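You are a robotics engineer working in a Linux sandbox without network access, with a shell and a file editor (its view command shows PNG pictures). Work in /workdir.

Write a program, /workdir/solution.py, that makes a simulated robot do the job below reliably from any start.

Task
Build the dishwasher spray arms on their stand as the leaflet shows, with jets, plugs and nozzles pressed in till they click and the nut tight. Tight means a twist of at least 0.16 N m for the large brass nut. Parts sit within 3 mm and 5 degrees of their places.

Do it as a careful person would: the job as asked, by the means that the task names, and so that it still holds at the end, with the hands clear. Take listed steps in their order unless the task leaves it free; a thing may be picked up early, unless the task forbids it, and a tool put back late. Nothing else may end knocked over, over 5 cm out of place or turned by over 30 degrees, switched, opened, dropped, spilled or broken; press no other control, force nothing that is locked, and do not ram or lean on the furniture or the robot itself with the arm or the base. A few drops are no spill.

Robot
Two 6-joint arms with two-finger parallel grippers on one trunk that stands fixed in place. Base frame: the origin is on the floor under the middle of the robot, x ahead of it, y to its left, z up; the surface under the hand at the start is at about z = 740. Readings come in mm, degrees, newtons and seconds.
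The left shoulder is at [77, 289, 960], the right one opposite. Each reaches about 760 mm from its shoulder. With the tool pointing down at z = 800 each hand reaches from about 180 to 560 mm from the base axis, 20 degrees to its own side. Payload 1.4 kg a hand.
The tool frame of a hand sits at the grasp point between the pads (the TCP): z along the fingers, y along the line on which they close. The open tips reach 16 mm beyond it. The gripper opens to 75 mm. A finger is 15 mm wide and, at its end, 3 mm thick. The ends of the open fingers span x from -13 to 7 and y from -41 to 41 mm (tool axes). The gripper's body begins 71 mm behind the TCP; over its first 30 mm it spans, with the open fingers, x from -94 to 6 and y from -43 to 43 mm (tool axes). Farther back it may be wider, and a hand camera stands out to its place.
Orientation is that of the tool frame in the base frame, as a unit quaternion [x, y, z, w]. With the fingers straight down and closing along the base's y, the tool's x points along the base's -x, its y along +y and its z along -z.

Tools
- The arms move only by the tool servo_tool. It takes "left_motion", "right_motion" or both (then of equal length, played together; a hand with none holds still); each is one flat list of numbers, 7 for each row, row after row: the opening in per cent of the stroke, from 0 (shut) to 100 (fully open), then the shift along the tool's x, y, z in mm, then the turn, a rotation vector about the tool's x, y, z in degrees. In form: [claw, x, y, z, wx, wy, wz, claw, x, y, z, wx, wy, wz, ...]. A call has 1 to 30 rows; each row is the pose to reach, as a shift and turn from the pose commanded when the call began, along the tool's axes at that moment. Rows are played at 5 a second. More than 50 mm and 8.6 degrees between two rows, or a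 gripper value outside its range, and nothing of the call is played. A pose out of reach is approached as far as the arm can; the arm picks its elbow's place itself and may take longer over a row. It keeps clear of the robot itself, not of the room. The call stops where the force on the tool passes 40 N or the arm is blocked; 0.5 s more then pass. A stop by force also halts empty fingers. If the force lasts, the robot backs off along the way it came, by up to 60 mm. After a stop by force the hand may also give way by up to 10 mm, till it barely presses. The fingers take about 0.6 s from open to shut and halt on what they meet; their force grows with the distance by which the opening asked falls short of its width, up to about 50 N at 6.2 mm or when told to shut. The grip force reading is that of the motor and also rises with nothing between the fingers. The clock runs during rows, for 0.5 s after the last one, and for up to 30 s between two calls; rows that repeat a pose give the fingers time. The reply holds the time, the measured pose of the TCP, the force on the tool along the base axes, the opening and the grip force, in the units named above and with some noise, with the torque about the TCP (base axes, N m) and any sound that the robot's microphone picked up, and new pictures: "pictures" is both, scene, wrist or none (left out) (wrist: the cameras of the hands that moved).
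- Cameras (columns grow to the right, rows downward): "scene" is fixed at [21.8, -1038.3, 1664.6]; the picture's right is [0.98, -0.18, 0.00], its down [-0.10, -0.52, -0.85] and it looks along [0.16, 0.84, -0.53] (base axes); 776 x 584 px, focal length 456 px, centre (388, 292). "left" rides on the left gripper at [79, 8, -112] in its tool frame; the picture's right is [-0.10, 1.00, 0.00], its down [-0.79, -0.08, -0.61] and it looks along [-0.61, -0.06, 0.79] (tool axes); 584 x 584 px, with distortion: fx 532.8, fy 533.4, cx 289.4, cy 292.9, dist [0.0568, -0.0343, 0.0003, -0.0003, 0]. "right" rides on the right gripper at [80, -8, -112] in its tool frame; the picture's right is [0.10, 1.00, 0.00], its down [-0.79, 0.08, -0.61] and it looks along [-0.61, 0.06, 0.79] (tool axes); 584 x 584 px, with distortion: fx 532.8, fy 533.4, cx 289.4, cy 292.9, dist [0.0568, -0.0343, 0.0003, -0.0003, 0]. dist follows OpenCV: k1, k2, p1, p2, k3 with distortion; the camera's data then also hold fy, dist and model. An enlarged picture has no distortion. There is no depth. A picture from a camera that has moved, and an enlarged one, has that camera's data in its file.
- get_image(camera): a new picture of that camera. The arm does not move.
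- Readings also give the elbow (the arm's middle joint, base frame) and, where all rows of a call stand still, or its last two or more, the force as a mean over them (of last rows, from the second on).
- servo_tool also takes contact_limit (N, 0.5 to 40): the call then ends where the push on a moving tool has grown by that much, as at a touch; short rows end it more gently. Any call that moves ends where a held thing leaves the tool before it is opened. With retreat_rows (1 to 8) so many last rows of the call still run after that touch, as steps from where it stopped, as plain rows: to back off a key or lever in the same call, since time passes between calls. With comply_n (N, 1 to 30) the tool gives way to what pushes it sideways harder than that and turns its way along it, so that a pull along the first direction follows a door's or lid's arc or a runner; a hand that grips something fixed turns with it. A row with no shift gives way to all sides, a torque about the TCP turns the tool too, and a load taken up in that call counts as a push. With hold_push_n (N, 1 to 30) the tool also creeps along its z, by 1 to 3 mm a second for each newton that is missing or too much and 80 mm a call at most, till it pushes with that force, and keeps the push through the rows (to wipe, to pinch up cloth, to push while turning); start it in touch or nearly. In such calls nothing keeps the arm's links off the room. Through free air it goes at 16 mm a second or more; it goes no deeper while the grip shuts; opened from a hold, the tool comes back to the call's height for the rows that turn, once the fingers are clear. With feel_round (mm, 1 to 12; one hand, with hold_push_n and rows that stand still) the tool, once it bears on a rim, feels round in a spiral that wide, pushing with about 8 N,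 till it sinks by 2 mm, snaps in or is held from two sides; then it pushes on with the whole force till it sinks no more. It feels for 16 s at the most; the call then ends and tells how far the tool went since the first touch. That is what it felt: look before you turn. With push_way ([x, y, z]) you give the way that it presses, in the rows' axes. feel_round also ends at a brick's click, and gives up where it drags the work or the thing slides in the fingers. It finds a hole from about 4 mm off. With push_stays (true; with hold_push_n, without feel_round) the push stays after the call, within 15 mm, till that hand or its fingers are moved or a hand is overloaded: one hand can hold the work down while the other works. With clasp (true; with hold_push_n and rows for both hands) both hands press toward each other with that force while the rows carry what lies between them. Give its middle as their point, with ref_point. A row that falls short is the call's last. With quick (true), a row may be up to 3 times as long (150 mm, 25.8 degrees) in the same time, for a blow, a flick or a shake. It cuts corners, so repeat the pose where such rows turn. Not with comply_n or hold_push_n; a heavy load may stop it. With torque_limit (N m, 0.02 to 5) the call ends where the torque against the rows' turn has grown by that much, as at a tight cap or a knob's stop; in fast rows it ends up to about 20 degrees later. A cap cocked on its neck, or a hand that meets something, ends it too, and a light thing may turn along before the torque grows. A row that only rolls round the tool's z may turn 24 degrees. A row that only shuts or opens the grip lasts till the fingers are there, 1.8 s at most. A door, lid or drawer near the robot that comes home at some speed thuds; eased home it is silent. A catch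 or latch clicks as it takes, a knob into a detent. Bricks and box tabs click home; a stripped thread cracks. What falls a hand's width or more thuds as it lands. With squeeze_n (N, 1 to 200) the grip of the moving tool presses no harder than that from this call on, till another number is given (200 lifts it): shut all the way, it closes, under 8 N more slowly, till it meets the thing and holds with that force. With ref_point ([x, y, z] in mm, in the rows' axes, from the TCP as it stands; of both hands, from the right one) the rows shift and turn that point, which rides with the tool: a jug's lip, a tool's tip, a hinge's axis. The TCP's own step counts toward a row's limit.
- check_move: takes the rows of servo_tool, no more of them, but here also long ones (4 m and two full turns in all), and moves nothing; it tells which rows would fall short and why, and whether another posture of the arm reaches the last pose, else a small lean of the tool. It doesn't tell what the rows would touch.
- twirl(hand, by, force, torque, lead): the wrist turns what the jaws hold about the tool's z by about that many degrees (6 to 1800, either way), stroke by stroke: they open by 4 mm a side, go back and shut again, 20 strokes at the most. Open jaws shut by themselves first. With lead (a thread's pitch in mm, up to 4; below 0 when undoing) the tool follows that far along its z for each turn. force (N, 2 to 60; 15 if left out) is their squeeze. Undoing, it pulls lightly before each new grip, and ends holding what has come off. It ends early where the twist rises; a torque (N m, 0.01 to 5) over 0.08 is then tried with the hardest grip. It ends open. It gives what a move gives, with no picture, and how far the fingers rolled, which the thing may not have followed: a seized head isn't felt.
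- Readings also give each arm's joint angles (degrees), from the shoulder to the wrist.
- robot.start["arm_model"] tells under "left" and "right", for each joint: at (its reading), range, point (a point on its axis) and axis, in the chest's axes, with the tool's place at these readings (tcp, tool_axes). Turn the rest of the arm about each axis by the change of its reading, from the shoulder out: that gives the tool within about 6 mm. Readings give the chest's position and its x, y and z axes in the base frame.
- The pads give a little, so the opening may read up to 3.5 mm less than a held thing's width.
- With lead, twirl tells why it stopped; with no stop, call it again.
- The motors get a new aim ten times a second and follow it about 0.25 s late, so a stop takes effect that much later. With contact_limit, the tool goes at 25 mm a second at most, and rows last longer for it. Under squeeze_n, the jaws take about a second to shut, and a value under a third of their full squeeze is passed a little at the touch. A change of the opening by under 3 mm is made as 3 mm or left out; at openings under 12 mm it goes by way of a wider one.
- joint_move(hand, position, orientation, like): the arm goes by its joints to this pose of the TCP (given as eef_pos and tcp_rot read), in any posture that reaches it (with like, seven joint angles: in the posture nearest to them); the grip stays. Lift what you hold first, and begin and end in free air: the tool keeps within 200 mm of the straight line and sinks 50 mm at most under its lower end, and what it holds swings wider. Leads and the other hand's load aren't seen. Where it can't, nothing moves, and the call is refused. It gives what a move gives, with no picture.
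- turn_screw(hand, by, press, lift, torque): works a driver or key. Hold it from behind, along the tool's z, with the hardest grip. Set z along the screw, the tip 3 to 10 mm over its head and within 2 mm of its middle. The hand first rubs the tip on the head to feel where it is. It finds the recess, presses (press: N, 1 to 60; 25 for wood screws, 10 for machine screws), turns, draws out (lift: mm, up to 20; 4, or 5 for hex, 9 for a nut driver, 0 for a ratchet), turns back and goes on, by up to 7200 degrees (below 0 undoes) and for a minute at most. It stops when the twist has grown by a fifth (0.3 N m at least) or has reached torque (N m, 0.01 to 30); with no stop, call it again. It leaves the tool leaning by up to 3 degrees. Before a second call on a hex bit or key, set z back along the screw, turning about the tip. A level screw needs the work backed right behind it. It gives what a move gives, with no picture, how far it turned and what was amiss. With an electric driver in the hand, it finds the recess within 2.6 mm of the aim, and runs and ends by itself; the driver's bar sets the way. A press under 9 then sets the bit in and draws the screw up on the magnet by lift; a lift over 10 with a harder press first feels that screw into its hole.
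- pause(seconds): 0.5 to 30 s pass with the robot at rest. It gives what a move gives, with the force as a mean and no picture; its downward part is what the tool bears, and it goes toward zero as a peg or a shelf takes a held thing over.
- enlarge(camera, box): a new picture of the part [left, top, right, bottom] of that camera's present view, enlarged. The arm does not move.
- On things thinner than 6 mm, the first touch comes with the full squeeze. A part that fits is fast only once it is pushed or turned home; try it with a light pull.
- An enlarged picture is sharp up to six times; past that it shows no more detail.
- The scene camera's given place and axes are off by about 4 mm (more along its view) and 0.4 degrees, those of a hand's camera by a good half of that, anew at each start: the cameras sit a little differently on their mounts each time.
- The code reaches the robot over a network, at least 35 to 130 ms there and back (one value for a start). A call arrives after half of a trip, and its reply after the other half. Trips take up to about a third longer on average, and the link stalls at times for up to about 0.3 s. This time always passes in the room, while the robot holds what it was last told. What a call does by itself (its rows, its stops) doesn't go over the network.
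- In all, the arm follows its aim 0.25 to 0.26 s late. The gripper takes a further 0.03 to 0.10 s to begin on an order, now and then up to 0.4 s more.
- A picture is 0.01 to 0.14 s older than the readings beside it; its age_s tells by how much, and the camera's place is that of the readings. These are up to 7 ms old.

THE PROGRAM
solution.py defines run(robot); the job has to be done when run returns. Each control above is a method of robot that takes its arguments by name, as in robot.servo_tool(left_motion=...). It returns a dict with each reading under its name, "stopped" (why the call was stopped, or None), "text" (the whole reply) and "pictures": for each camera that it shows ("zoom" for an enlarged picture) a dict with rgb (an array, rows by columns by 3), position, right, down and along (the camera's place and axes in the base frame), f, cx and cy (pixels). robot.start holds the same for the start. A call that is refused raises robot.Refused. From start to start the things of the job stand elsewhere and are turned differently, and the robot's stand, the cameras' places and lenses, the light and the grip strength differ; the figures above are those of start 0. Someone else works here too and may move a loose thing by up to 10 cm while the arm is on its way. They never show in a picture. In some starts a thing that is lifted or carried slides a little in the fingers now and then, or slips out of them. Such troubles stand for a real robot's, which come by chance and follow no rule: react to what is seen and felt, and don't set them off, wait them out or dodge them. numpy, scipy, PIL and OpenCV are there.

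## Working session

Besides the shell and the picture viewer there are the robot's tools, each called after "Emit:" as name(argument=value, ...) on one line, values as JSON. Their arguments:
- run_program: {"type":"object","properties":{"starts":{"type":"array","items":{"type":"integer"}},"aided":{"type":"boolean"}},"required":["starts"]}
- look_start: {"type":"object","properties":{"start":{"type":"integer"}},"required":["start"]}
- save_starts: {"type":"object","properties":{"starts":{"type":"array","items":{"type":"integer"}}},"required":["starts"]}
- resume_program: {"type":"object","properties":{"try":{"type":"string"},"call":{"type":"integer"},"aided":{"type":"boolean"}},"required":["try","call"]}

Start 0 reads:
time_s: 0.0
left_eef_pos: [320.2, 99.2, 965.5]
left_tcp_rot: [0.004, 1.0, -0.005, 0.004]
left_wrist_force: [-0.3, 0.6, -1.0]
left_moment: [-0.04, -0.01, 0.0]
left_opening: 75.0
left_gripper_force: 0.0
left_joint angles: [33.4, 19.8, 0.0, 84.4, 75.1, 89.8, 33.0]
left_elbow: [150.8, 240.1, 1208.0]
right_eef_pos: [297.9, -148.3, 965.7]
right_tcp_rot: [-0.007, 1.0, 0.012, 0.0]
right_wrist_force: [0.2, -0.7, 0.0]
right_moment: [0.03, -0.01, -0.01]
right_opening: 75.0
right_gripper_force: 0.0
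right_joint angles: [27.7, 10.0, 0.0, 97.0, 72.4, 88.8, 27.0]
right_elbow: [117.8, -269.2, 1219.9]
chest position: [-0.2, 0.0, 960.0]
chest axes: [[1.0, 0.0, 0.0], [0.0, 1.0, 0.0], [0.0, 0.0, 1.0]]
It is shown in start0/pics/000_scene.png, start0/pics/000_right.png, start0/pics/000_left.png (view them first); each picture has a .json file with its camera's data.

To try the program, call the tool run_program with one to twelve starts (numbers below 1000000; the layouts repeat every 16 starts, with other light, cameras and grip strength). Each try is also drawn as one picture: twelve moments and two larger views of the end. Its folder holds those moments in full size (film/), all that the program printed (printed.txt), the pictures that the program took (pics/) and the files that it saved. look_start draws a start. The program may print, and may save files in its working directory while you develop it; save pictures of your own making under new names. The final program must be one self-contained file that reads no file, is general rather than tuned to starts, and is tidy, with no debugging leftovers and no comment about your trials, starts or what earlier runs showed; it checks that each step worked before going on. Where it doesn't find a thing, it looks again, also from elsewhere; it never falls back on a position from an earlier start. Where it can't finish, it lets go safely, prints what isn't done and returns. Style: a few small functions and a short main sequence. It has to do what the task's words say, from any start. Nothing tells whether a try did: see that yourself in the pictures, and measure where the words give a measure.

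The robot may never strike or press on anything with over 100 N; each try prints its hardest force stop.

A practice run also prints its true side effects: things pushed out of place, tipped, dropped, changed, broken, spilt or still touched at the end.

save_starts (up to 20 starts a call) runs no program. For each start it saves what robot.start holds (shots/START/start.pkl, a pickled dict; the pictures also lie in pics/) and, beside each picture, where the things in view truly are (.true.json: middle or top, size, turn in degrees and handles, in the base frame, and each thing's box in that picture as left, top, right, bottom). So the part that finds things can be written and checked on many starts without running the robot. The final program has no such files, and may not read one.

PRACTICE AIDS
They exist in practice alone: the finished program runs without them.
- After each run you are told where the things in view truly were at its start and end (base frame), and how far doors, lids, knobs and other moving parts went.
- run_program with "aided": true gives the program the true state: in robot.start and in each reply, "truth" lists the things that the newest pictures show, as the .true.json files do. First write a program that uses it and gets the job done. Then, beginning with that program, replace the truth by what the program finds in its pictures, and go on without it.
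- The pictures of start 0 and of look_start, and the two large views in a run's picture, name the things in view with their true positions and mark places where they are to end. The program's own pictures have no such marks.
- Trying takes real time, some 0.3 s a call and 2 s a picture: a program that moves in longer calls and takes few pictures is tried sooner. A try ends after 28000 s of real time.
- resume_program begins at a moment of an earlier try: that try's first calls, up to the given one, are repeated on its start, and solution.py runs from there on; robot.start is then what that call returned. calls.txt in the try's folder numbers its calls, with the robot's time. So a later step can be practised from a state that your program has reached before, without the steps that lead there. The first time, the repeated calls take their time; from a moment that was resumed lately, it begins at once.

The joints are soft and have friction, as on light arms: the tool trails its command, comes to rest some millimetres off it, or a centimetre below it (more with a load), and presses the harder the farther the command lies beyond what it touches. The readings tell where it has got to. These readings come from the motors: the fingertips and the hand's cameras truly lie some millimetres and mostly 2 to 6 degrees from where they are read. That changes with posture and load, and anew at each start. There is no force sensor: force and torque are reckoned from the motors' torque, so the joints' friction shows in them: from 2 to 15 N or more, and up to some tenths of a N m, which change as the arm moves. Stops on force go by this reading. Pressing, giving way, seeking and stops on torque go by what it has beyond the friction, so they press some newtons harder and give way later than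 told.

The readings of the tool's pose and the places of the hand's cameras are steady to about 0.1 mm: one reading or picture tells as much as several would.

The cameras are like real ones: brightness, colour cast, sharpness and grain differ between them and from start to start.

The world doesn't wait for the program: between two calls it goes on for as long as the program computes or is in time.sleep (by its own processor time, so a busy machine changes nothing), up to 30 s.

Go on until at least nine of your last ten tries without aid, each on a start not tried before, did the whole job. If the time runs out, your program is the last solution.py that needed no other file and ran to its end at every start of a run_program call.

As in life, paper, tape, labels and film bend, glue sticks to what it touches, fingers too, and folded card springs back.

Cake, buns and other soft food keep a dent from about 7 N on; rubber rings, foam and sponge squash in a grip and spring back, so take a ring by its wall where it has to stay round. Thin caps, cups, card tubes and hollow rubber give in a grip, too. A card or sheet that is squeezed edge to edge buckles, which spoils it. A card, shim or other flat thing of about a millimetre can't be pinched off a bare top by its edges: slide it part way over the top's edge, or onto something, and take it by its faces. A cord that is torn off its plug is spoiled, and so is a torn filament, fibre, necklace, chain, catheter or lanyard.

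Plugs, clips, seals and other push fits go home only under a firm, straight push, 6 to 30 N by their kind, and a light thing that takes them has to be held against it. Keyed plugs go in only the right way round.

```bash
cd /workdir; ls -laR . | head -50; cat start0/pics/*.json; nproc; free -g
```

```text
.:
total 16
drwxr-xr-x  4 agent agent 4096 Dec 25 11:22 .
drwxr-xr-x 22 root  root  4096 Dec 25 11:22 ..
drwxr-xr-x  2 agent agent 4096 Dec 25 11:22 pics
drwxr-xr-x  3 agent agent 4096 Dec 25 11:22 start0

./pics:
total 8
drwxr-xr-x 2 agent agent 4096 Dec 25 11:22 .
drwxr-xr-x 4 agent agent 4096 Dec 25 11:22 ..

./start0:
total 12
drwxr-xr-x 3 agent agent 4096 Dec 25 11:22 .
drwxr-xr-x 4 agent agent 4096 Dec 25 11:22 ..
drwxr-xr-x 2 agent agent 4096 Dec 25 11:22 pics

./start0/pics:
total 1552
drwxr-xr-x 2 agent agent   4096 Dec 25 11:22 .
drwxr-xr-x 3 agent agent   4096 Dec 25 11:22 ..
-rw-r--r-- 1 agent agent    275 Jan  1  1970 000_left.json
-rw-r--r-- 1 agent agent 426167 Jan  1  1970 000_left.png
-rw-r--r-- 1 agent agent    276 Jan  1  1970 000_right.json
-rw-r--r-- 1 agent agent 492954 Jan  1  1970 000_right.png
-rw-r--r-- 1 agent agent    194 Jan  1  1970 000_scene.json
-rw-r--r-- 1 agent agent 642832 Jan  1  1970 000_scene.png
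{"position": [239.8, 108.2, 1077.3], "right": [0.1059, 0.9943, -0.0095], "down": [0.7813, -0.0773, 0.6195], "along": [0.6152, -0.0729, -0.785], "f": 532.8, "cx": 289.4, "cy": 292.9, "fy": 533.4, "dist": [0.0568, -0.0343, 0.0003, -0.0003, 0], "model": "radial", "age_s": 0.04}{"position": [219.0, -159.5, 1077.3], "right": [-0.1104, 0.9936, 0.0233], "down": [0.7856, 0.0729, 0.6145], "along": [0.6088, 0.0861, -0.7886], "f": 532.8, "cx": 289.4, "cy": 292.9, "fy": 533.4, "dist": [0.0568, -0.0343, 0.0003, -0.0003, 0], "model": "radial", "age_s": 0.027}{"position": [21.8, -1038.3, 1664.6], "right": [0.983, -0.1837, 0.0], "down": [-0.0964, -0.5161, -0.8511], "along": [0.1563, 0.8366, -0.525], "f": 455.5, "cx": 388.0, "cy": 292.0, "age_s": 0.08}2
               total        used        free      shared  buff/cache   available
Mem:               3           0           3           0           0           3
Swap:              0           0           0
```

View /workdir/start0/pics/000_scene.png

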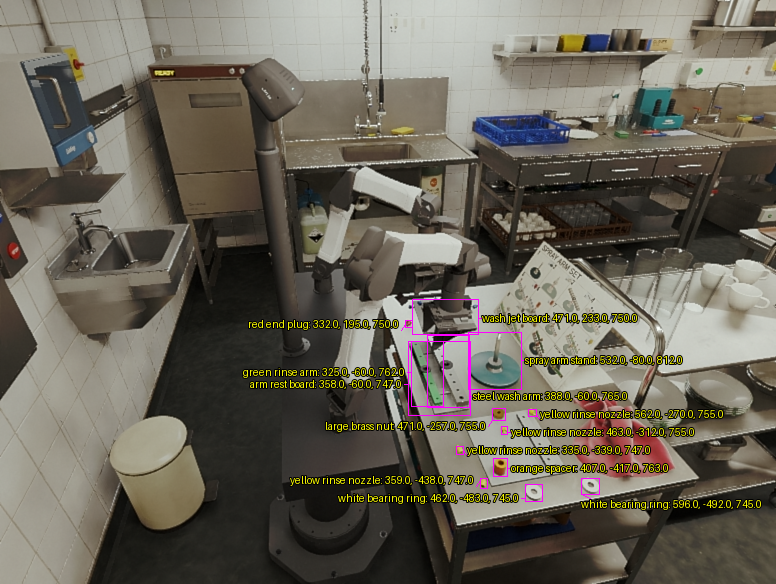

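View /workdir/start0/pics/000_right.png

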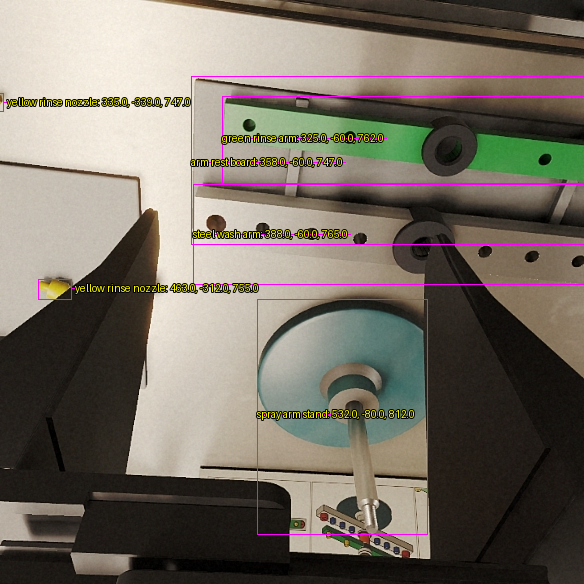

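View /workdir/start0/pics/000_left.png

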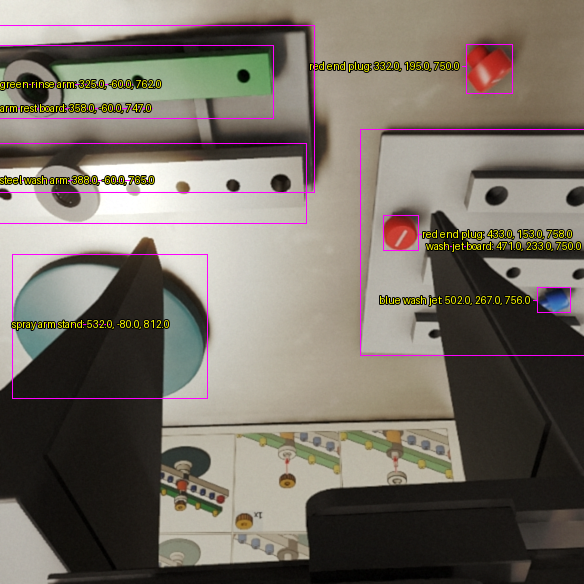

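Emit:
save_starts(starts=[0,1,2,3,4,5,6,7,8,9,10,11,12,13,14,15])

```text
shots/0: start.pkl, pics/000_scene.true.json, pics/000_right.true.json, pics/000_left.true.json
shots/1: start.pkl, pics/000_scene.true.json, pics/000_right.true.json, pics/000_left.true.json
shots/2: start.pkl, pics/000_scene.true.json, pics/000_right.true.json, pics/000_left.true.json
shots/3: start.pkl, pics/000_scene.true.json, pics/000_right.true.json, pics/000_left.true.json
shots/4: start.pkl, pics/000_scene.true.json, pics/000_right.true.json, pics/000_left.true.json
shots/5: start.pkl, pics/000_scene.true.json, pics/000_right.true.json, pics/000_left.true.json
shots/6: start.pkl, pics/000_scene.true.json, pics/000_right.true.json, pics/000_left.true.json
shots/7: start.pkl, pics/000_scene.true.json, pics/000_right.true.json, pics/000_left.true.json
shots/8: start.pkl, pics/000_scene.true.json, pics/000_right.true.json, pics/000_left.true.json
shots/9: start.pkl, pics/000_scene.true.json, pics/000_right.true.json, pics/000_left.true.json
shots/10: start.pkl, pics/000_scene.true.json, pics/000_right.true.json, pics/000_left.true.json
shots/11: start.pkl, pics/000_scene.true.json, pics/000_right.true.json, pics/000_left.true.json
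shots/12: start.pkl, pics/000_scene.true.json, pics/000_right.true.json, pics/000_left.true.json
shots/13: start.pkl, pics/000_scene.true.json, pics/000_right.true.json, pics/000_left.true.json
shots/14: start.pkl, pics/000_scene.true.json, pics/000_right.true.json, pics/000_left.true.json
shots/15: start.pkl, pics/000_scene.true.json, pics/000_right.true.json, pics/000_left.true.json
```

Emit:
look_start(start=1)

```text
time_s: 0.0
left_eef_pos: [301.0, 144.5, 965.3]
left_tcp_rot: [0.003, 1.0, -0.01, 0.001]
left_wrist_force: [-0.2, 0.9, 0.1]
left_moment: [0.02, 0.01, -0.02]
left_opening: 74.9
left_gripper_force: 0.0
left_joint angles: [28.1, 11.0, 0.0, 95.9, 72.5, 89.0, 27.8]
left_elbow: [122.2, 267.1, 1219.1]
right_eef_pos: [274.9, -449.5, 962.2]
right_tcp_rot: [0.006, 1.0, 0.002, -0.008]
right_wrist_force: [0.2, -0.1, -0.2]
right_moment: [0.04, 0.04, 0.0]
right_opening: 74.9
right_gripper_force: 0.1
right_joint angles: [-29.9, 6.8, 0.0, 101.5, 72.5, 90.3, -29.2]
right_elbow: [104.0, -325.8, 1222.0]
chest position: [0.1, -0.1, 959.9]
chest axes: [[1.0, 0.0, 0.0], [0.0, 1.0, 0.0], [0.0, 0.0, 1.0]]
head pan, tilt: [-2.8, 53.4]
pictures: runs/002_start1/pics/000_scene.png, runs/002_start1/pics/000_right.png, runs/002_start1/pics/000_left.png
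```

```bash
cd /workdir; ls -R shots/0 runs; python -c "
import json
for c in ['scene','right','left']:
    d=json.load(open(f'shots/0/pics/000_{c}.true.json'))
    print(c, type(d))
    for t in (d if isinstance(d,list) else d.items()): print(t)
"; python -c "
import pickle
d=pickle.load(open('shots/0/start.pkl','rb'))
for k,v in d.items():
    if k!='pictures': print(k, v)
for k,v in d['pictures'].items(): print(k, {a:b for a,b in v.items() if a!='rgb'})
"
```

```text
runs:
002_start1

runs/002_start1:
pics

runs/002_start1/pics:
000_left.json
000_left.png
000_right.json
000_right.png
000_scene.json
000_scene.png

shots/0:
pics
start.pkl

shots/0/pics:
000_left.json
000_left.png
000_left.true.json
000_right.json
000_right.png
000_right.true.json
000_scene.json
000_scene.png
000_scene.true.json
scene <class 'dict'>
('time_s', 0.0)
('things', [{'name': 'spray arm stand', 'centre': [532.0, -80.0, 812.0], 'size': [156.0, 156.0, 145.0], 'yaw': 69.0, 'tilt': 0, 'foot_top_z': [740.0, 885.0], 'box': [468, 332, 521, 389]}, {'name': 'white bearing ring', 'centre': [462.0, -483.0, 745.0], 'size': [36.0, 36.0, 10.0], 'yaw': -6.0, 'tilt': 0, 'foot_top_z': [740.0, 750.0], 'box': [525, 484, 542, 501]}, {'name': 'steel wash arm', 'centre': [388.0, -60.0, 765.0], 'size': [300.0, 40.0, 22.0], 'yaw': -90.0, 'tilt': 0, 'foot_top_z': [754.0, 776.0], 'box': [427, 335, 469, 407]}, {'name': 'orange spacer', 'centre': [407.0, -417.0, 763.0], 'size': [28.0, 28.0, 30.0], 'yaw': 139.0, 'tilt': 0, 'foot_top_z': [748.0, 778.0], 'box': [493, 458, 507, 476]}, {'name': 'green rinse arm', 'centre': [325.0, -60.0, 762.0], 'size': [270.0, 32.0, 16.0], 'yaw': -90.0, 'tilt': 0, 'foot_top_z': [754.0, 770.0], 'box': [411, 341, 443, 406]}, {'name': 'white bearing ring', 'centre': [596.0, -492.0, 745.0], 'size':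 [36.0, 36.0, 10.0], 'yaw': -46.0, 'tilt': 0, 'foot_top_z': [740.0, 750.0], 'box': [581, 478, 599, 494]}, {'name': 'blue wash jet', 'centre': [502.0, 267.0, 756.0], 'size': [16.0, 16.0, 21.0], 'yaw': -151.0, 'tilt': 90, 'foot_top_z': [746.0, 766.0]}, {'name': 'red end plug', 'centre': [433.0, 153.0, 758.0], 'size': [22.0, 22.0, 21.0], 'yaw': -26.0, 'tilt': 0, 'foot_top_z': [748.0, 769.0]}, {'name': 'red end plug', 'centre': [332.0, 195.0, 750.0], 'size': [22.0, 22.0, 21.0], 'yaw': 69.0, 'tilt': 59, 'foot_top_z': [733.0, 767.0], 'box': [405, 320, 412, 327]}, {'name': 'yellow rinse nozzle', 'centre': [335.0, -339.0, 747.0], 'size': [14.0, 14.0, 20.0], 'yaw': 101.0, 'tilt': 90, 'foot_top_z': [740.0, 754.0], 'box': [456, 446, 463, 454]}, {'name': 'yellow rinse nozzle', 'centre': [359.0, -438.0, 747.0], 'size': [14.0, 14.0, 20.0], 'yaw': 58.0, 'tilt': 90, 'foot_top_z': [740.0, 754.0], 'box': [480, 478, 487, 488]}, {'name': 'yellow rinse nozzle', 'centre': [562.0, -270.0, 755.0], 'size': [14.0, 14.0, 20.0], 'yaw': -163.0, 'tilt': 90, 'foot_top_z': [746.0, 763.0], 'box': [528, 409, 536, 416]}, {'name': 'yellow rinse nozzle', 'centre': [463.0, -312.0, 755.0], 'size': [14.0, 14.0, 20.0], 'yaw': 164.0, 'tilt': 90, 'foot_top_z': [746.0, 763.0], 'box': [501, 426, 507, 434]}, {'name': 'large brass nut', 'centre': [471.0, -257.0, 755.0], 'size': [32.0, 32.0, 15.0], 'yaw': 147.0, 'tilt': 0, 'foot_top_z': [748.0, 763.0], 'box': [492, 408, 505, 420]}, {'name': 'arm rest board', 'centre': [358.0, -60.0, 747.0], 'size': [310.0, 100.0, 14.0], 'yaw': -90.0, 'tilt': 0, 'foot_top_z': [740.0, 754.0], 'box': [408, 341, 470, 415]}, {'name': 'wash jet board', 'centre': [471.0, 233.0, 750.0], 'size': [200.0, 190.0, 20.0], 'yaw': -93.0, 'tilt': 0, 'foot_top_z': [740.0, 760.0], 'box': [412, 299, 478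, 334]}])
right <class 'dict'>
('time_s', 0.0)
('things', [{'name': 'spray arm stand', 'centre': [532.0, -80.0, 812.0], 'size': [156.0, 156.0, 145.0], 'yaw': 69.0, 'tilt': 0, 'foot_top_z': [740.0, 885.0], 'box': [257, 299, 427, 534]}, {'name': 'white bearing ring', 'centre': [462.0, -483.0, 745.0], 'size': [36.0, 36.0, 10.0], 'yaw': -6.0, 'tilt': 0, 'foot_top_z': [740.0, 750.0]}, {'name': 'steel wash arm', 'centre': [388.0, -60.0, 765.0], 'size': [300.0, 40.0, 22.0], 'yaw': -90.0, 'tilt': 0, 'foot_top_z': [754.0, 776.0], 'box': [193, 184, 586, 284]}, {'name': 'orange spacer', 'centre': [407.0, -417.0, 763.0], 'size': [28.0, 28.0, 30.0], 'yaw': 139.0, 'tilt': 0, 'foot_top_z': [748.0, 778.0]}, {'name': 'green rinse arm', 'centre': [325.0, -60.0, 762.0], 'size': [270.0, 32.0, 16.0], 'yaw': -90.0, 'tilt': 0, 'foot_top_z': [754.0, 770.0], 'box': [222, 96, 587, 183]}, {'name': 'white bearing ring', 'centre': [596.0, -492.0, 745.0], 'size': [36.0, 36.0, 10.0], 'yaw': -46.0, 'tilt': 0, 'foot_top_z': [740.0, 750.0]}, {'name': 'blue wash jet', 'centre': [502.0, 267.0, 756.0], 'size': [16.0, 16.0, 21.0], 'yaw': -151.0, 'tilt': 90, 'foot_top_z': [746.0, 766.0]}, {'name': 'red end plug', 'centre': [433.0, 153.0, 758.0], 'size': [22.0, 22.0, 21.0], 'yaw': -26.0, 'tilt': 0, 'foot_top_z': [748.0, 769.0]}, {'name': 'red end plug', 'centre': [332.0, 195.0, 750.0], 'size': [22.0, 22.0, 21.0], 'yaw': 69.0, 'tilt': 59, 'foot_top_z': [733.0, 767.0]}, {'name': 'yellow rinse nozzle', 'centre': [335.0, -339.0, 747.0], 'size': [14.0, 14.0, 20.0], 'yaw': 101.0, 'tilt': 90, 'foot_top_z': [740.0, 754.0], 'box': [-8, 93, 3, 111]}, {'name': 'yellow rinse nozzle', 'centre': [359.0, -438.0, 747.0], 'size': [14.0, 14.0, 20.0], 'yaw': 58.0, 'tilt': 90, 'foot_top_z': [740.0, 754.0]}, {'name': 'yellow rinse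 nozzle', 'centre': [562.0, -270.0, 755.0], 'size': [14.0, 14.0, 20.0], 'yaw': -163.0, 'tilt': 90, 'foot_top_z': [746.0, 763.0]}, {'name': 'yellow rinse nozzle', 'centre': [463.0, -312.0, 755.0], 'size': [14.0, 14.0, 20.0], 'yaw': 164.0, 'tilt': 90, 'foot_top_z': [746.0, 763.0], 'box': [38, 279, 71, 299]}, {'name': 'large brass nut', 'centre': [471.0, -257.0, 755.0], 'size': [32.0, 32.0, 15.0], 'yaw': 147.0, 'tilt': 0, 'foot_top_z': [748.0, 763.0]}, {'name': 'arm rest board', 'centre': [358.0, -60.0, 747.0], 'size': [310.0, 100.0, 14.0], 'yaw': -90.0, 'tilt': 0, 'foot_top_z': [740.0, 754.0], 'box': [191, 76, 587, 244]}, {'name': 'wash jet board', 'centre': [471.0, 233.0, 750.0], 'size': [200.0, 190.0, 20.0], 'yaw': -93.0, 'tilt': 0, 'foot_top_z': [740.0, 760.0]}])
left <class 'dict'>
('time_s', 0.0)
('things', [{'name': 'spray arm stand', 'centre': [532.0, -80.0, 812.0], 'size': [156.0, 156.0, 145.0], 'yaw': 69.0, 'tilt': 0, 'foot_top_z': [740.0, 885.0], 'box': [12, 254, 207, 398]}, {'name': 'white bearing ring', 'centre': [462.0, -483.0, 745.0], 'size': [36.0, 36.0, 10.0], 'yaw': -6.0, 'tilt': 0, 'foot_top_z': [740.0, 750.0]}, {'name': 'steel wash arm', 'centre': [388.0, -60.0, 765.0], 'size': [300.0, 40.0, 22.0], 'yaw': -90.0, 'tilt': 0, 'foot_top_z': [754.0, 776.0], 'box': [-8, 143, 306, 223]}, {'name': 'orange spacer', 'centre': [407.0, -417.0, 763.0], 'size': [28.0, 28.0, 30.0], 'yaw': 139.0, 'tilt': 0, 'foot_top_z': [748.0, 778.0]}, {'name': 'green rinse arm', 'centre': [325.0, -60.0, 762.0], 'size': [270.0, 32.0, 16.0], 'yaw': -90.0, 'tilt': 0, 'foot_top_z': [754.0, 770.0], 'box': [-9, 45, 273, 118]}, {'name': 'white bearing ring', 'centre': [596.0, -492.0, 745.0], 'size': [36.0, 36.0, 10.0], 'yaw': -46.0, 'tilt': 0, 'foot_top_z': [740.0, 750.0]}, {'name': 'blue wash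 jet', 'centre': [502.0, 267.0, 756.0], 'size': [16.0, 16.0, 21.0], 'yaw': -151.0, 'tilt': 90, 'foot_top_z': [746.0, 766.0], 'box': [537, 287, 570, 312]}, {'name': 'red end plug', 'centre': [433.0, 153.0, 758.0], 'size': [22.0, 22.0, 21.0], 'yaw': -26.0, 'tilt': 0, 'foot_top_z': [748.0, 769.0], 'box': [383, 215, 418, 250]}, {'name': 'red end plug', 'centre': [332.0, 195.0, 750.0], 'size': [22.0, 22.0, 21.0], 'yaw': 69.0, 'tilt': 59, 'foot_top_z': [733.0, 767.0], 'box': [466, 44, 512, 93]}, {'name': 'yellow rinse nozzle', 'centre': [335.0, -339.0, 747.0], 'size': [14.0, 14.0, 20.0], 'yaw': 101.0, 'tilt': 90, 'foot_top_z': [740.0, 754.0]}, {'name': 'yellow rinse nozzle', 'centre': [359.0, -438.0, 747.0], 'size': [14.0, 14.0, 20.0], 'yaw': 58.0, 'tilt': 90, 'foot_top_z': [740.0, 754.0]}, {'name': 'yellow rinse nozzle', 'centre': [562.0, -270.0, 755.0], 'size': [14.0, 14.0, 20.0], 'yaw': -163.0, 'tilt': 90, 'foot_top_z': [746.0, 763.0]}, {'name': 'yellow rinse nozzle', 'centre': [463.0, -312.0, 755.0], 'size': [14.0, 14.0, 20.0], 'yaw': 164.0, 'tilt': 90, 'foot_top_z': [746.0, 763.0]}, {'name': 'large brass nut', 'centre': [471.0, -257.0, 755.0], 'size': [32.0, 32.0, 15.0], 'yaw': 147.0, 'tilt': 0, 'foot_top_z': [748.0, 763.0]}, {'name': 'arm rest board', 'centre': [358.0, -60.0, 747.0], 'size': [310.0, 100.0, 14.0], 'yaw': -90.0, 'tilt': 0, 'foot_top_z': [740.0, 754.0], 'box': [-9, 25, 314, 192]}, {'name': 'wash jet board', 'centre': [471.0, 233.0, 750.0], 'size': [200.0, 190.0, 20.0], 'yaw': -93.0, 'tilt': 0, 'foot_top_z': [740.0, 760.0], 'box': [360, 129, 587, 355]}])
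stopped None
text time_s: 0.0
left_eef_pos: [320.2, 99.2, 965.5]
left_tcp_rot: [0.004, 1.0, -0.005, 0.004]
left_wrist_force: [-0.3, 0.6, -1.0]
left_moment: [-0.04, -0.01, 0.0]
left_opening: 75.0
left_gripper_force: 0.0
left_joint angles: [33.4, 19.8, 0.0, 84.4, 75.1, 89.8, 33.0]
left_elbow: [150.8, 240.1, 1208.0]
right_eef_pos: [297.9, -148.3, 965.7]
right_tcp_rot: [-0.007, 1.0, 0.012, 0.0]
right_wrist_force: [0.2, -0.7, 0.0]
right_moment: [0.03, -0.01, -0.01]
right_opening: 75.0
right_gripper_force: 0.0
right_joint angles: [27.7, 10.0, 0.0, 97.0, 72.4, 88.8, 27.0]
right_elbow: [117.8, -269.2, 1219.9]
chest position: [-0.2, 0.0, 960.0]
chest axes: [[1.0, 0.0, 0.0], [0.0, 1.0, 0.0], [0.0, 0.0, 1.0]]
time_s 0.0
left_eef_pos [320.2, 99.2, 965.5]
left_tcp_rot [0.004, 1.0, -0.005, 0.004]
left_wrist_force [-0.3, 0.6, -1.0]
left_moment [-0.04, -0.01, 0.0]
left_opening 75.0
left_gripper_force 0.0
left_joint angles [33.4, 19.8, 0.0, 84.4, 75.1, 89.8, 33.0]
left_elbow [150.8, 240.1, 1208.0]
right_eef_pos [297.9, -148.3, 965.7]
right_tcp_rot [-0.007, 1.0, 0.012, 0.0]
right_wrist_force [0.2, -0.7, 0.0]
right_moment [0.03, -0.01, -0.01]
right_opening 75.0
right_gripper_force 0.0
right_joint angles [27.7, 10.0, 0.0, 97.0, 72.4, 88.8, 27.0]
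right_elbow [117.8, -269.2, 1219.9]
chest position [-0.2, 0.0, 960.0]
chest axes [[1.0, 0.0, 0.0], [0.0, 1.0, 0.0], [0.0, 0.0, 1.0]]
arm_model {'left': {'at': [33.39, 19.83, 0.0, 84.42, 75.06, 89.8, 32.96], 'range': [[-148.0, 173.0], [-88.0, 118.0], [0.0, 0.0], [2.0, 175.0], [-88.0, 88.0], [2.0, 178.0], [-118.0, 118.0]], 'point': [[60.0, 300.0, -40.9], [76.7, 289.0, 0.0], [76.7, 289.0, 0.0], [151.5, 239.7, 248.3], [362.1, 100.9, 246.2], [395.8, 78.7, 172.7], [363.1, 100.1, 136.9]], 'axis': [[0.0, 0.0, -1.0], [0.5503, 0.8349, 0.0], [0.0, 0.0, 0.0], [0.5503, 0.8349, 0.0], [0.5503, 0.8349, 0.0], [0.8349, -0.5503, 0.0122], [-0.0082, 0.0097, 0.9999]], 'slides': [False, False, False, False, False, False, False], 'tcp': [320.2, 99.1, 5.6], 'tool_axes': [[-0.9999, 0.0075, -0.0083], [0.0076, 0.9999, -0.0096], [0.0082, -0.0097, -0.9999]]}, 'right': {'at': [27.74, 9.98, 0.0, 96.99, 72.36, 88.78, 26.98], 'range': [[-148.0, 173.0], [-88.0, 118.0], [0.0, 0.0], [2.0, 175.0], [-88.0, 88.0], [2.0, 178.0], [-118.0, 118.0]], 'point': [[60.0, -300.0, -40.9], [77.7, -290.7, 0.0], [77.7, -290.7, 0.0], [118.2, -269.4, 260.0], [341.1, -152.1, 245.9], [376.8, -133.4, 172.3], [341.9, -150.9, 136.6]], 'axis': [[0.0, 0.0, 1.0], [-0.4655, 0.885, 0.0], [0.0, 0.0, 0.0], [-0.4655, 0.885, 0.0], [-0.4655, 0.885, 0.0], [-0.885, -0.4655, -0.0116], [0.0004, 0.0242, -0.9997]], 'slides': [False, False, False, False, False, False, False], 'tcp': [297.9, -148.3, 5.6], 'tool_axes': [[-0.9999, -0.0135, -0.0007], [-0.0135, 0.9996, 0.0242], [0.0004, 0.0242, -0.9997]]}}
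scene {'position': array([   21.8, -1038.3,  1664.6]), 'right': array([ 0.983 , -0.1837,  0.    ]), 'down': array([-0.0964, -0.5161, -0.8511]), 'along': array([ 0.1563,  0.8366, -0.525 ]), 'f': 455.5, 'cx': 388.0, 'cy': 292.0, 'age_s': 0.08}
right {'position': array([ 219. , -159.5, 1077.3]), 'right': array([-0.1104,  0.9936,  0.0233]), 'down': array([0.7856, 0.0729, 0.6145]), 'along': array([ 0.6088,  0.0861, -0.7886]), 'f': 532.8, 'cx': 289.4, 'cy': 292.9, 'fy': 533.4, 'dist': array([ 0.0568, -0.0343,  0.0003, -0.0003,  0.    ]), 'model': 'radial', 'age_s': 0.027}
left {'position': array([ 239.8,  108.2, 1077.3]), 'right': array([ 0.1059,  0.9943, -0.0095]), 'down': array([ 0.7813, -0.0773,  0.6195]), 'along': array([ 0.6152, -0.0729, -0.785 ]), 'f': 532.8, 'cx': 289.4, 'cy': 292.9, 'fy': 533.4, 'dist': array([ 0.0568, -0.0343,  0.0003, -0.0003,  0.    ]), 'model': 'radial', 'age_s': 0.04}
```

View /workdir/runs/002_start1/pics/000_scene.png

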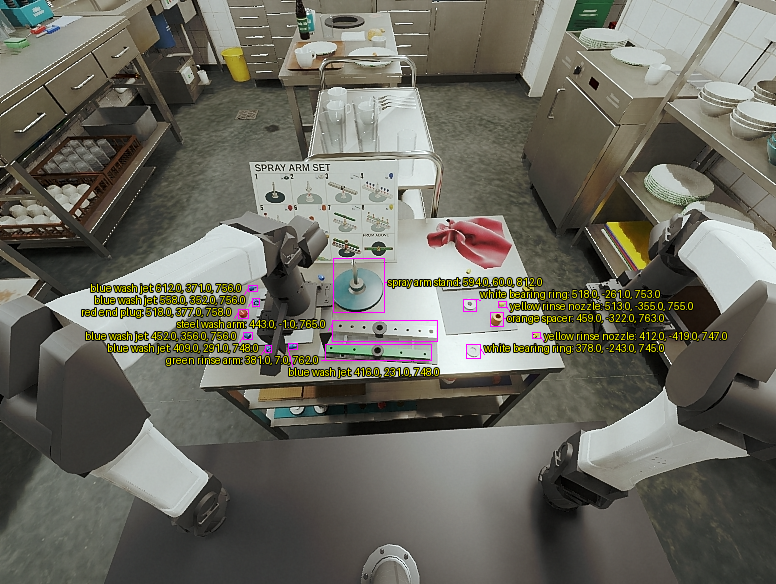

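```bash
cd /workdir; cat > montage.py <<'EOF'
import sys
from PIL import Image, ImageDraw
def montage(files,out,cols=2,scale=1.0,labels=None):
    ims=[Image.open(f).convert('RGB') if isinstance(f,str) else Image.fromarray(f) for f in files]
    ims=[i.resize((int(i.width*scale),int(i.height*scale)),Image.LANCZOS) for i in ims]
    w=max(i.width for i in ims);h=max(i.height for i in ims)
    rows=(len(ims)+cols-1)//cols
    M=Image.new('RGB',(w*cols,h*rows))
    for k,i in enumerate(ims):
        M.paste(i,((k%cols)*w,(k//cols)*h))
        if labels: ImageDraw.Draw(M).text(((k%cols)*w+3,(k//cols)*h+3),str(labels[k]),fill=(255,255,0))
    M.save(out)
if __name__=='__main__':
    montage(sys.argv[4:],sys.argv[1],int(sys.argv[2]),float(sys.argv[3]),[f[-28:] for f in sys.argv[4:]])
EOF
mkdir -p v; python montage.py v/a.png 4 0.6 $(for i in $(seq 0 15); do echo shots/$i/pics/000_scene.png; done)
python - <<'EOF'
import json,pickle
for s in range(16):
    d=pickle.load(open(f'shots/{s}/start.pkl','rb'))
    c=d['pictures']['scene']
    print(s,c['position'],c['along'],c['f'],d['left_eef_pos'],d['right_eef_pos'],d['chest position'],d.get('head pan, tilt'))
for s in range(16):
    T={}
    for c in ['scene','right','left']:
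        for t in json.load(open(f'shots/{s}/pics/000_{c}.true.json'))['things']:
            T[(t['name'],tuple(t['centre']))]=t
    print('START',s)
    for k in sorted(T): t=T[k]; print('  ',t['name'],t['centre'],t['yaw'],t['tilt'], t['size'] if s<2 else '')
EOF
```

```text
0 [   21.8 -1038.3  1664.6] [ 0.1563  0.8366 -0.525 ] 455.5 [320.2, 99.2, 965.5] [297.9, -148.3, 965.7] [-0.2, 0.0, 960.0] None
1 [  28.4   -3.7 1496.7] [ 0.5961 -0.0294 -0.8023] 314.7 [301.0, 144.5, 965.3] [274.9, -449.5, 962.2] [0.1, -0.1, 959.9] [-2.8, 53.4]
2 [ -587.1 -1217.9  1576. ] [ 0.4196  0.8522 -0.3125] 618.3 [303.8, 146.9, 998.2] [271.1, -441.5, 1005.4] [-0.2, 0.0, 960.0] None
3 [-611.  -642.5 1709. ] [ 0.5347  0.7114 -0.456 ] 488.2 [183.8, 523.7, 962.0] [305.0, -375.8, 962.5] [0.0, -0.0, 960.0] None
4 [ -286.6 -1354.2  1426.2] [ 0.2544  0.9226 -0.2901] 711.6 [261.4, 456.8, 1012.1] [305.0, -133.0, 965.4] [0.1, 0.1, 959.9] None
5 [  21.5   -2.5 1488.7] [ 0.5025 -0.0188 -0.8643] 330.3 [285.3, 178.7, 1015.4] [312.7, -120.9, 964.7] [0.1, -0.0, 960.0] [-2.1, 59.8]
6 [  20.     6.8 1487.5] [ 0.4856  0.05   -0.8727] 290.4 [276.0, 285.5, 1012.9] [309.3, -365.8, 960.6] [-0.0, -0.0, 960.2] [5.9, 60.8]
7 [  20.8  -12.6 1489.2] [ 0.5001 -0.0947 -0.8608] 295.3 [303.9, 132.7, 1010.4] [267.4, -454.5, 963.7] [0.1, 0.3, 959.9] [-10.7, 59.4]
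8 [  26.2   -2.2 1493.9] [ 0.565  -0.0166 -0.8249] 331.3 [318.9, 236.2, 1029.2] [289.0, -413.4, 963.0] [-0.0, -0.2, 960.2] [-1.7, 55.6]
9 [  28.1   -6.3 1496.4] [ 0.5915 -0.0503 -0.8047] 377.6 [267.2, 453.7, 1007.2] [314.4, -112.1, 965.3] [0.0, -0.0, 960.1] [-4.9, 53.6]
10 [-322.8 -779.1 1768.2] [ 0.2953  0.7788 -0.5535] 451.6 [223.3, 507.9, 961.1] [288.2, -410.4, 961.7] [0.0, 0.0, 960.0] None
11 [  21.1   -6.1 1488.5] [ 0.4989 -0.0456 -0.8655] 402.2 [319.4, 92.0, 965.8] [254.8, -472.9, 961.2] [-0.1, 0.1, 960.0] [-5.2, 59.9]
12 [  24.2   -4.6 1491.8] [ 0.5402 -0.0354 -0.8408] 359.7 [315.3, 104.2, 967.0] [349.9, -191.4, 966.4] [0.2, -0.1, 960.0] [-3.8, 57.2]
13 [  23.5   -8.7 1491.4] [ 0.5324 -0.0671 -0.8438] 292.9 [339.2, 276.1, 994.8] [263.0, -82.6, 984.8] [0.0, -0.0, 960.1] [-7.2, 57.5]
14 [  27.7    4.3 1495.9] [ 0.5866  0.0338 -0.8091] 400.9 [326.7, 229.5, 964.5] [295.3, -403.4, 961.8] [0.2, 0.1, 959.9] [3.3, 54.0]
15 [ 2.4300e+01 -5.0000e-01  1.4918e+03] [ 0.5405 -0.0039 -0.8414] 389.9 [253.8, 469.4, 961.8] [268.2, -450.2, 983.5] [-0.1, -0.1, 959.9] [-0.4, 57.3]
START 0
   arm rest board [358.0, -60.0, 747.0] -90.0 0 [310.0, 100.0, 14.0]
   blue wash jet [502.0, 267.0, 756.0] -151.0 90 [16.0, 16.0, 21.0]
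   green rinse arm [325.0, -60.0, 762.0] -90.0 0 [270.0, 32.0, 16.0]
   large brass nut [471.0, -257.0, 755.0] 147.0 0 [32.0, 32.0, 15.0]
   orange spacer [407.0, -417.0, 763.0] 139.0 0 [28.0, 28.0, 30.0]
   red end plug [332.0, 195.0, 750.0] 69.0 59 [22.0, 22.0, 21.0]
   red end plug [433.0, 153.0, 758.0] -26.0 0 [22.0, 22.0, 21.0]
   spray arm stand [532.0, -80.0, 812.0] 69.0 0 [156.0, 156.0, 145.0]
   steel wash arm [388.0, -60.0, 765.0] -90.0 0 [300.0, 40.0, 22.0]
   wash jet board [471.0, 233.0, 750.0] -93.0 0 [200.0, 190.0, 20.0]
   white bearing ring [462.0, -483.0, 745.0] -6.0 0 [36.0, 36.0, 10.0]
   white bearing ring [596.0, -492.0, 745.0] -46.0 0 [36.0, 36.0, 10.0]
   yellow rinse nozzle [335.0, -339.0, 747.0] 101.0 90 [14.0, 14.0, 20.0]
   yellow rinse nozzle [359.0, -438.0, 747.0] 58.0 90 [14.0, 14.0, 20.0]
   yellow rinse nozzle [463.0, -312.0, 755.0] 164.0 90 [14.0, 14.0, 20.0]
   yellow rinse nozzle [562.0, -270.0, 755.0] -163.0 90 [14.0, 14.0, 20.0]
START 1
   blue wash jet [409.0, 291.0, 748.0] 121.0 90 [16.0, 16.0, 21.0]
   blue wash jet [416.0, 231.0, 748.0] -90.0 90 [16.0, 16.0, 21.0]
   blue wash jet [452.0, 356.0, 756.0] -33.0 90 [16.0, 16.0, 21.0]
   blue wash jet [558.0, 352.0, 756.0] -51.0 90 [16.0, 16.0, 21.0]
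   blue wash jet [612.0, 371.0, 756.0] -157.0 90 [16.0, 16.0, 21.0]
   blue wash jet [648.0, 173.0, 748.0] 134.0 90 [16.0, 16.0, 21.0]
   green rinse arm [381.0, 7.0, 762.0] -97.0 0 [270.0, 32.0, 16.0]
   orange spacer [459.0, -322.0, 763.0] 72.0 0 [28.0, 28.0, 30.0]
   red end plug [518.0, 377.0, 758.0] 45.0 0 [22.0, 22.0, 21.0]
   red end plug [663.0, 267.0, 750.0] -77.0 180 [22.0, 22.0, 21.0]
   spray arm stand [594.0, 60.0, 812.0] -97.0 0 [156.0, 156.0, 145.0]
   steel wash arm [443.0, -1.0, 765.0] -97.0 0 [300.0, 40.0, 22.0]
   white bearing ring [378.0, -243.0, 745.0] 173.0 0 [36.0, 36.0, 10.0]
   white bearing ring [518.0, -261.0, 753.0] -9.0 0 [36.0, 36.0, 10.0]
   yellow rinse nozzle [412.0, -419.0, 747.0] 120.0 90 [14.0, 14.0, 20.0]
   yellow rinse nozzle [513.0, -355.0, 755.0] -167.0 90 [14.0, 14.0, 20.0]
START 2
   blue wash jet [379.0, 316.0, 748.0] -125.0 90 
   blue wash jet [445.0, 389.0, 756.0] -23.0 90 
   blue wash jet [457.0, 245.0, 756.0] -38.0 90 
   blue wash jet [520.0, 380.0, 756.0] 21.0 90 
   green rinse arm [354.0, 37.0, 756.0] 87.0 35 
   large brass nut [371.0, -269.0, 747.0] -83.0 0 
   orange spacer [520.0, -244.0, 763.0] -179.0 0 
   red end plug [405.0, 382.0, 758.0] -2.0 0 
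   red end plug [614.0, 265.0, 750.0] -73.0 0 
   spray arm stand [590.0, -3.0, 812.0] -66.0 0 
   steel wash arm [443.0, 25.0, 765.0] -92.0 0 
   white bearing ring [366.0, -206.0, 745.0] -31.0 0 
   white bearing ring [524.0, -176.0, 753.0] -70.0 0 
   yellow rinse nozzle [404.0, -318.0, 747.0] 25.0 90 
   yellow rinse nozzle [553.0, -364.0, 750.0] -101.0 180 
   yellow rinse nozzle [612.0, -401.0, 747.0] -47.0 90 
START 3
   blue wash jet [392.0, 411.0, 748.0] -72.0 90 
   blue wash jet [416.0, 486.0, 748.0] 75.0 90 
   blue wash jet [494.0, 381.0, 756.0] 135.0 90 
   blue wash jet [501.0, 514.0, 756.0] 135.0 90 
   blue wash jet [567.0, 562.0, 748.0] -7.0 90 
   green rinse arm [385.0, 131.0, 762.0] -93.0 0 
   orange spacer [451.0, -286.0, 753.0] 12.0 90 
   red end plug [460.0, 455.0, 761.0] -90.0 0 
   red end plug [565.0, 344.0, 759.0] 170.0 90 
   spray arm stand [590.0, 118.0, 812.0] -79.0 0 
   steel wash arm [448.0, 128.0, 765.0] -93.0 0 
   white bearing ring [372.0, -110.0, 745.0] -27.0 0 
   white bearing ring [518.0, -59.0, 753.0] 151.0 0 
   yellow rinse nozzle [372.0, -201.0, 747.0] -109.0 90 
   yellow rinse nozzle [384.0, -168.0, 747.0] -132.0 90 
   yellow rinse nozzle [523.0, -125.0, 755.0] -110.0 90 
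START 4
   blue wash jet [382.0, 301.0, 756.0] -147.0 90 
   blue wash jet [423.0, 306.0, 756.0] -141.0 90 
   blue wash jet [540.0, 147.0, 756.0] -115.0 90 
   blue wash jet [555.0, 323.0, 756.0] -145.0 90 
   blue wash jet [633.0, 282.0, 748.0] 45.0 90 
   green rinse arm [322.0, -67.0, 762.0] -98.0 0 
   orange spacer [320.0, -266.0, 755.0] -1.0 0 
   red end plug [356.0, 144.0, 750.0] 84.0 0 
   red end plug [393.0, 172.0, 758.0] 176.0 0 
   spray arm stand [526.0, -27.0, 812.0] 171.0 0 
   steel wash arm [386.0, -49.0, 765.0] -94.0 0 
   white bearing ring [397.0, -292.0, 753.0] 12.0 0 
   white bearing ring [511.0, -441.0, 752.0] -8.0 25 
   yellow rinse nozzle [351.0, -381.0, 747.0] -48.0 90 
   yellow rinse nozzle [438.0, -352.0, 755.0] 73.0 90 
   yellow rinse nozzle [475.0, -397.0, 755.0] 121.0 90 
START 5
   blue wash jet [295.0, 339.0, 748.0] 81.0 90 
   blue wash jet [345.0, 416.0, 748.0] 85.0 90 
   blue wash jet [347.0, 232.0, 756.0] -92.0 90 
   blue wash jet [379.0, 371.0, 756.0] 38.0 90 
   blue wash jet [453.0, 241.0, 756.0] 169.0 90 
   blue wash jet [497.0, 365.0, 756.0] -54.0 90 
   green rinse arm [275.0, -14.0, 762.0] -88.0 0 
   orange spacer [502.0, -427.0, 755.0] -15.0 0 
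   red end plug [426.0, 428.0, 750.0] 131.0 180 
   red end plug [513.0, 285.0, 758.0] -147.0 0 
   spray arm stand [490.0, 1.0, 812.0] -71.0 0 
   steel wash arm [338.0, -12.0, 765.0] -88.0 0 
   white bearing ring [340.0, -219.0, 753.0] 126.0 0 
   white bearing ring [524.0, -331.0, 753.0] 110.0 0 
   yellow rinse nozzle [281.0, -283.0, 747.0] 86.0 90 
   yellow rinse nozzle [362.0, -293.0, 755.0] 51.0 90 
START 6
   blue wash jet [269.0, 398.0, 748.0] 39.0 90 
   blue wash jet [324.0, 512.0, 756.0] 1.0 90 
   blue wash jet [358.0, 347.0, 756.0] -1.0 90 
   blue wash jet [376.0, 454.0, 756.0] 9.0 90 
   blue wash jet [409.0, 342.0, 756.0] -10.0 90 
   green rinse arm [275.0, 140.0, 762.0] -90.0 0 
   large brass nut [421.0, -68.0, 755.0] -75.0 0 
   orange spacer [268.0, -64.0, 755.0] 169.0 0 
   red end plug [491.0, 518.0, 758.0] -20.0 0 
   red end plug [510.0, 375.0, 758.0] -52.0 0 
   spray arm stand [456.0, 159.0, 812.0] -91.0 0 
   steel wash arm [338.0, 140.0, 765.0] -90.0 0 
   white bearing ring [277.0, -279.0, 745.0] 45.0 0 
   white bearing ring [364.0, -132.0, 753.0] -76.0 0 
   yellow rinse nozzle [414.0, -284.0, 747.0] -176.0 90 
   yellow rinse nozzle [537.0, -231.0, 747.0] 117.0 90 
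START 7
   blue wash jet [297.0, 287.0, 750.0] 179.0 180 
   blue wash jet [378.0, 331.0, 756.0] 162.0 90 
   blue wash jet [384.0, 201.0, 756.0] 168.0 90 
   blue wash jet [439.0, 194.0, 756.0] -175.0 90 
   blue wash jet [440.0, 336.0, 756.0] -13.0 90 
   blue wash jet [584.0, 408.0, 748.0] -163.0 90 
   green rinse arm [275.0, -10.0, 762.0] -90.0 0 
   orange spacer [268.0, -318.0, 755.0] -150.0 0 
   red end plug [334.0, 211.0, 758.0] -162.0 0 
   red end plug [548.0, 239.0, 750.0] -26.0 180 
   spray arm stand [484.0, -54.0, 812.0] -163.0 0 
   steel wash arm [338.0, -10.0, 765.0] -90.0 0 
   white bearing ring [367.0, -217.0, 753.0] 29.0 0 
   white bearing ring [495.0, -423.0, 745.0] 110.0 0 
   yellow rinse nozzle [288.0, -242.0, 747.0] -120.0 90 
   yellow rinse nozzle [392.0, -451.0, 747.0] 144.0 90 
START 8
   blue wash jet [450.0, 310.0, 750.0] -162.0 180 
   blue wash jet [459.0, 375.0, 748.0] -121.0 90 
   blue wash jet [513.0, 411.0, 756.0] -21.0 90 
   blue wash jet [544.0, 296.0, 756.0] -91.0 90 
   blue wash jet [683.0, 379.0, 748.0] -7.0 90 
   green rinse arm [424.0, 55.0, 762.0] -95.0 0 
   orange spacer [431.0, -284.0, 755.0] -159.0 0 
   red end plug [479.0, 261.0, 758.0] -36.0 0 
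   red end plug [577.0, 257.0, 758.0] 90.0 0 
   spray arm stand [657.0, 105.0, 812.0] 7.0 0 
   steel wash arm [486.0, 49.0, 765.0] -95.0 0 
   white bearing ring [414.0, -171.0, 745.0] 74.0 0 
   white bearing ring [592.0, -305.0, 753.0] -103.0 0 
   yellow rinse nozzle [437.0, -233.0, 747.0] -43.0 90 
   yellow rinse nozzle [481.0, -367.0, 747.0] -136.0 90 
   yellow rinse nozzle [527.0, -371.0, 747.0] -146.0 90 
START 9
   blue wash jet [399.0, 339.0, 748.0] 121.0 90 
   blue wash jet [440.0, 284.0, 756.0] -114.0 90 
   blue wash jet [480.0, 326.0, 756.0] -86.0 90 
   blue wash jet [481.0, 142.0, 756.0] -1.0 90 
   blue wash jet [511.0, 161.0, 756.0] -9.0 90 
   blue wash jet [527.0, 213.0, 756.0] -31.0 90 
   green rinse arm [313.0, -26.0, 762.0] -87.0 0 
   orange spacer [502.0, -481.0, 755.0] -64.0 0 
   red end plug [385.0, 206.0, 750.0] -144.0 0 
   red end plug [571.0, 303.0, 758.0] -11.0 0 
   spray arm stand [527.0, -66.0, 812.0] -86.0 0 
   steel wash arm [386.0, -63.0, 765.0] -85.0 0 
   white bearing ring [324.0, -316.0, 745.0] -153.0 0 
   white bearing ring [428.0, -466.0, 749.0] -16.0 14 
   yellow rinse nozzle [433.0, -339.0, 755.0] -14.0 90 
   yellow rinse nozzle [500.0, -437.0, 755.0] 112.0 90 
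START 10
   blue wash jet [361.0, 473.0, 748.0] -76.0 90 
   blue wash jet [411.0, 459.0, 756.0] 174.0 90 
   blue wash jet [492.0, 372.0, 756.0] 152.0 90 
   blue wash jet [511.0, 452.0, 756.0] -127.0 90 
   blue wash jet [549.0, 412.0, 756.0] -84.0 90 
   green rinse arm [324.0, 75.0, 762.0] -84.0 0 
   orange spacer [327.0, -223.0, 755.0] -102.0 0 
   red end plug [392.0, 299.0, 758.0] -133.0 0 
   red end plug [427.0, 378.0, 758.0] 85.0 0 
   spray arm stand [531.0, 53.0, 812.0] -77.0 0 
   steel wash arm [386.0, 82.0, 765.0] -84.0 0 
   white bearing ring [357.0, -323.0, 745.0] -37.0 0 
   white bearing ring [517.0, -326.0, 745.0] 110.0 0 
   yellow rinse nozzle [383.0, -196.0, 755.0] -89.0 90 
   yellow rinse nozzle [403.0, -136.0, 755.0] -69.0 90 
   yellow rinse nozzle [581.0, -290.0, 747.0] 56.0 90 
START 11
   blue wash jet [259.0, 265.0, 748.0] 41.0 90 
   blue wash jet [333.0, 319.0, 756.0] -76.0 90 
   blue wash jet [439.0, 283.0, 756.0] -160.0 90 
   blue wash jet [440.0, 370.0, 748.0] -79.0 90 
   blue wash jet [504.0, 195.0, 756.0] -158.0 90 
   green rinse arm [254.0, -31.0, 759.0] -95.0 17 
   orange spacer [431.0, -347.0, 763.0] -111.0 0 
   red end plug [500.0, 306.0, 758.0] 96.0 0 
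   red end plug [555.0, 161.0, 750.0] -133.0 180 
   spray arm stand [474.0, -70.0, 812.0] -97.0 0 
   steel wash arm [338.0, -60.0, 765.0] -90.0 0 
   white bearing ring [268.0, -350.0, 745.0] -128.0 0 
   white bearing ring [269.0, -458.0, 745.0] -169.0 0 
   yellow rinse nozzle [429.0, -499.0, 747.0] 34.0 90 
   yellow rinse nozzle [467.0, -470.0, 747.0] 28.0 90 
   yellow rinse nozzle [511.0, -408.0, 755.0] 41.0 90 
START 12
   blue wash jet [329.0, 255.0, 748.0] -28.0 90 
   blue wash jet [407.0, 197.0, 756.0] 33.0 90 
   blue wash jet [408.0, 408.0, 748.0] -87.0 90 
   blue wash jet [452.0, 280.0, 756.0] -79.0 90 
   blue wash jet [466.0, 351.0, 756.0] -51.0 90 
   green rinse arm [328.0, -29.0, 762.0] -90.0 0 
   orange spacer [595.0, -244.0, 753.0] -85.0 90 
   red end plug [480.0, 194.0, 758.0] 19.0 0 
   red end plug [564.0, 416.0, 750.0] 84.0 180 
   spray arm stand [528.0, -74.0, 812.0] -21.0 0 
   steel wash arm [391.0, -29.0, 765.0] -90.0 0 
   white bearing ring [321.0, -337.0, 745.0] -147.0 0 
   white bearing ring [496.0, -222.0, 753.0] -156.0 0 
   yellow rinse nozzle [344.0, -288.0, 747.0] -80.0 90 
   yellow rinse nozzle [377.0, -433.0, 747.0] 154.0 90 
   yellow rinse nozzle [459.0, -424.0, 747.0] -84.0 90 
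START 13
   blue wash jet [361.0, 310.0, 748.0] 69.0 90 
   blue wash jet [389.0, 358.0, 756.0] -43.0 90 
   blue wash jet [431.0, 338.0, 756.0] 141.0 90 
   blue wash jet [450.0, 192.0, 756.0] -85.0 90 
   blue wash jet [584.0, 216.0, 750.0] -9.0 180 
   green rinse arm [325.0, -10.0, 762.0] -90.0 0 
   orange spacer [310.0, -418.0, 755.0] 74.0 0 
   red end plug [334.0, 193.0, 750.0] 12.0 180 
   red end plug [499.0, 360.0, 758.0] -1.0 0 
   spray arm stand [515.0, 49.0, 812.0] -97.0 0 
   steel wash arm [388.0, -10.0, 765.0] -90.0 0 
   white bearing ring [438.0, -295.0, 753.0] 36.0 0 
   yellow rinse nozzle [309.0, -239.0, 747.0] 33.0 90 
   yellow rinse nozzle [335.0, -356.0, 747.0] -63.0 90 
   yellow rinse nozzle [369.0, -435.0, 747.0] -46.0 90 
   yellow rinse nozzle [509.0, -210.0, 755.0] -167.0 90 
START 14
   blue wash jet [284.0, 316.0, 748.0] 150.0 90 
   blue wash jet [334.0, 245.0, 756.0] 79.0 90 
   blue wash jet [337.0, 390.0, 756.0] -51.0 90 
   blue wash jet [370.0, 324.0, 756.0] -57.0 90 
   blue wash jet [426.0, 337.0, 756.0] -22.0 90 
   green rinse arm [285.0, 42.0, 762.0] -88.0 0 
   orange spacer [261.0, -174.0, 755.0] -138.0 0 
   red end plug [409.0, 411.0, 758.0] 99.0 59 
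   red end plug [537.0, 358.0, 750.0] -124.0 180 
   spray arm stand [486.0, 95.0, 812.0] 163.0 0 
   steel wash arm [348.0, 44.0, 765.0] -88.0 0 
   white bearing ring [277.0, -364.0, 745.0] -8.0 0 
   white bearing ring [409.0, -160.0, 753.0] -45.0 0 
   yellow rinse nozzle [297.0, -304.0, 747.0] -26.0 90 
   yellow rinse nozzle [377.0, -216.0, 755.0] 30.0 90 
   yellow rinse nozzle [528.0, -340.0, 747.0] -98.0 90 
START 15
   blue wash jet [348.0, 227.0, 750.0] 148.0 180 
   blue wash jet [396.0, 351.0, 756.0] -2.0 90 
   blue wash jet [398.0, 222.0, 756.0] 62.0 90 
   blue wash jet [486.0, 352.0, 756.0] 74.0 90 
   blue wash jet [490.0, 212.0, 756.0] 123.0 90 
   blue wash jet [576.0, 395.0, 748.0] -92.0 90 
   green rinse arm [325.0, -1.0, 762.0] -88.0 0 
   orange spacer [427.0, -430.0, 755.0] 133.0 0 
   red end plug [447.0, 377.0, 758.0] -86.0 0 
   red end plug [528.0, 382.0, 758.0] -116.0 0 
   spray arm stand [518.0, -52.0, 812.0] -98.0 0 
   steel wash arm [388.0, 2.0, 765.0] -88.0 0 
   white bearing ring [333.0, -333.0, 745.0] 179.0 0 
   white bearing ring [534.0, -448.0, 745.0] -89.0 0 
   yellow rinse nozzle [427.0, -262.0, 755.0] 138.0 90 
   yellow rinse nozzle [571.0, -305.0, 755.0] 163.0 90 
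```

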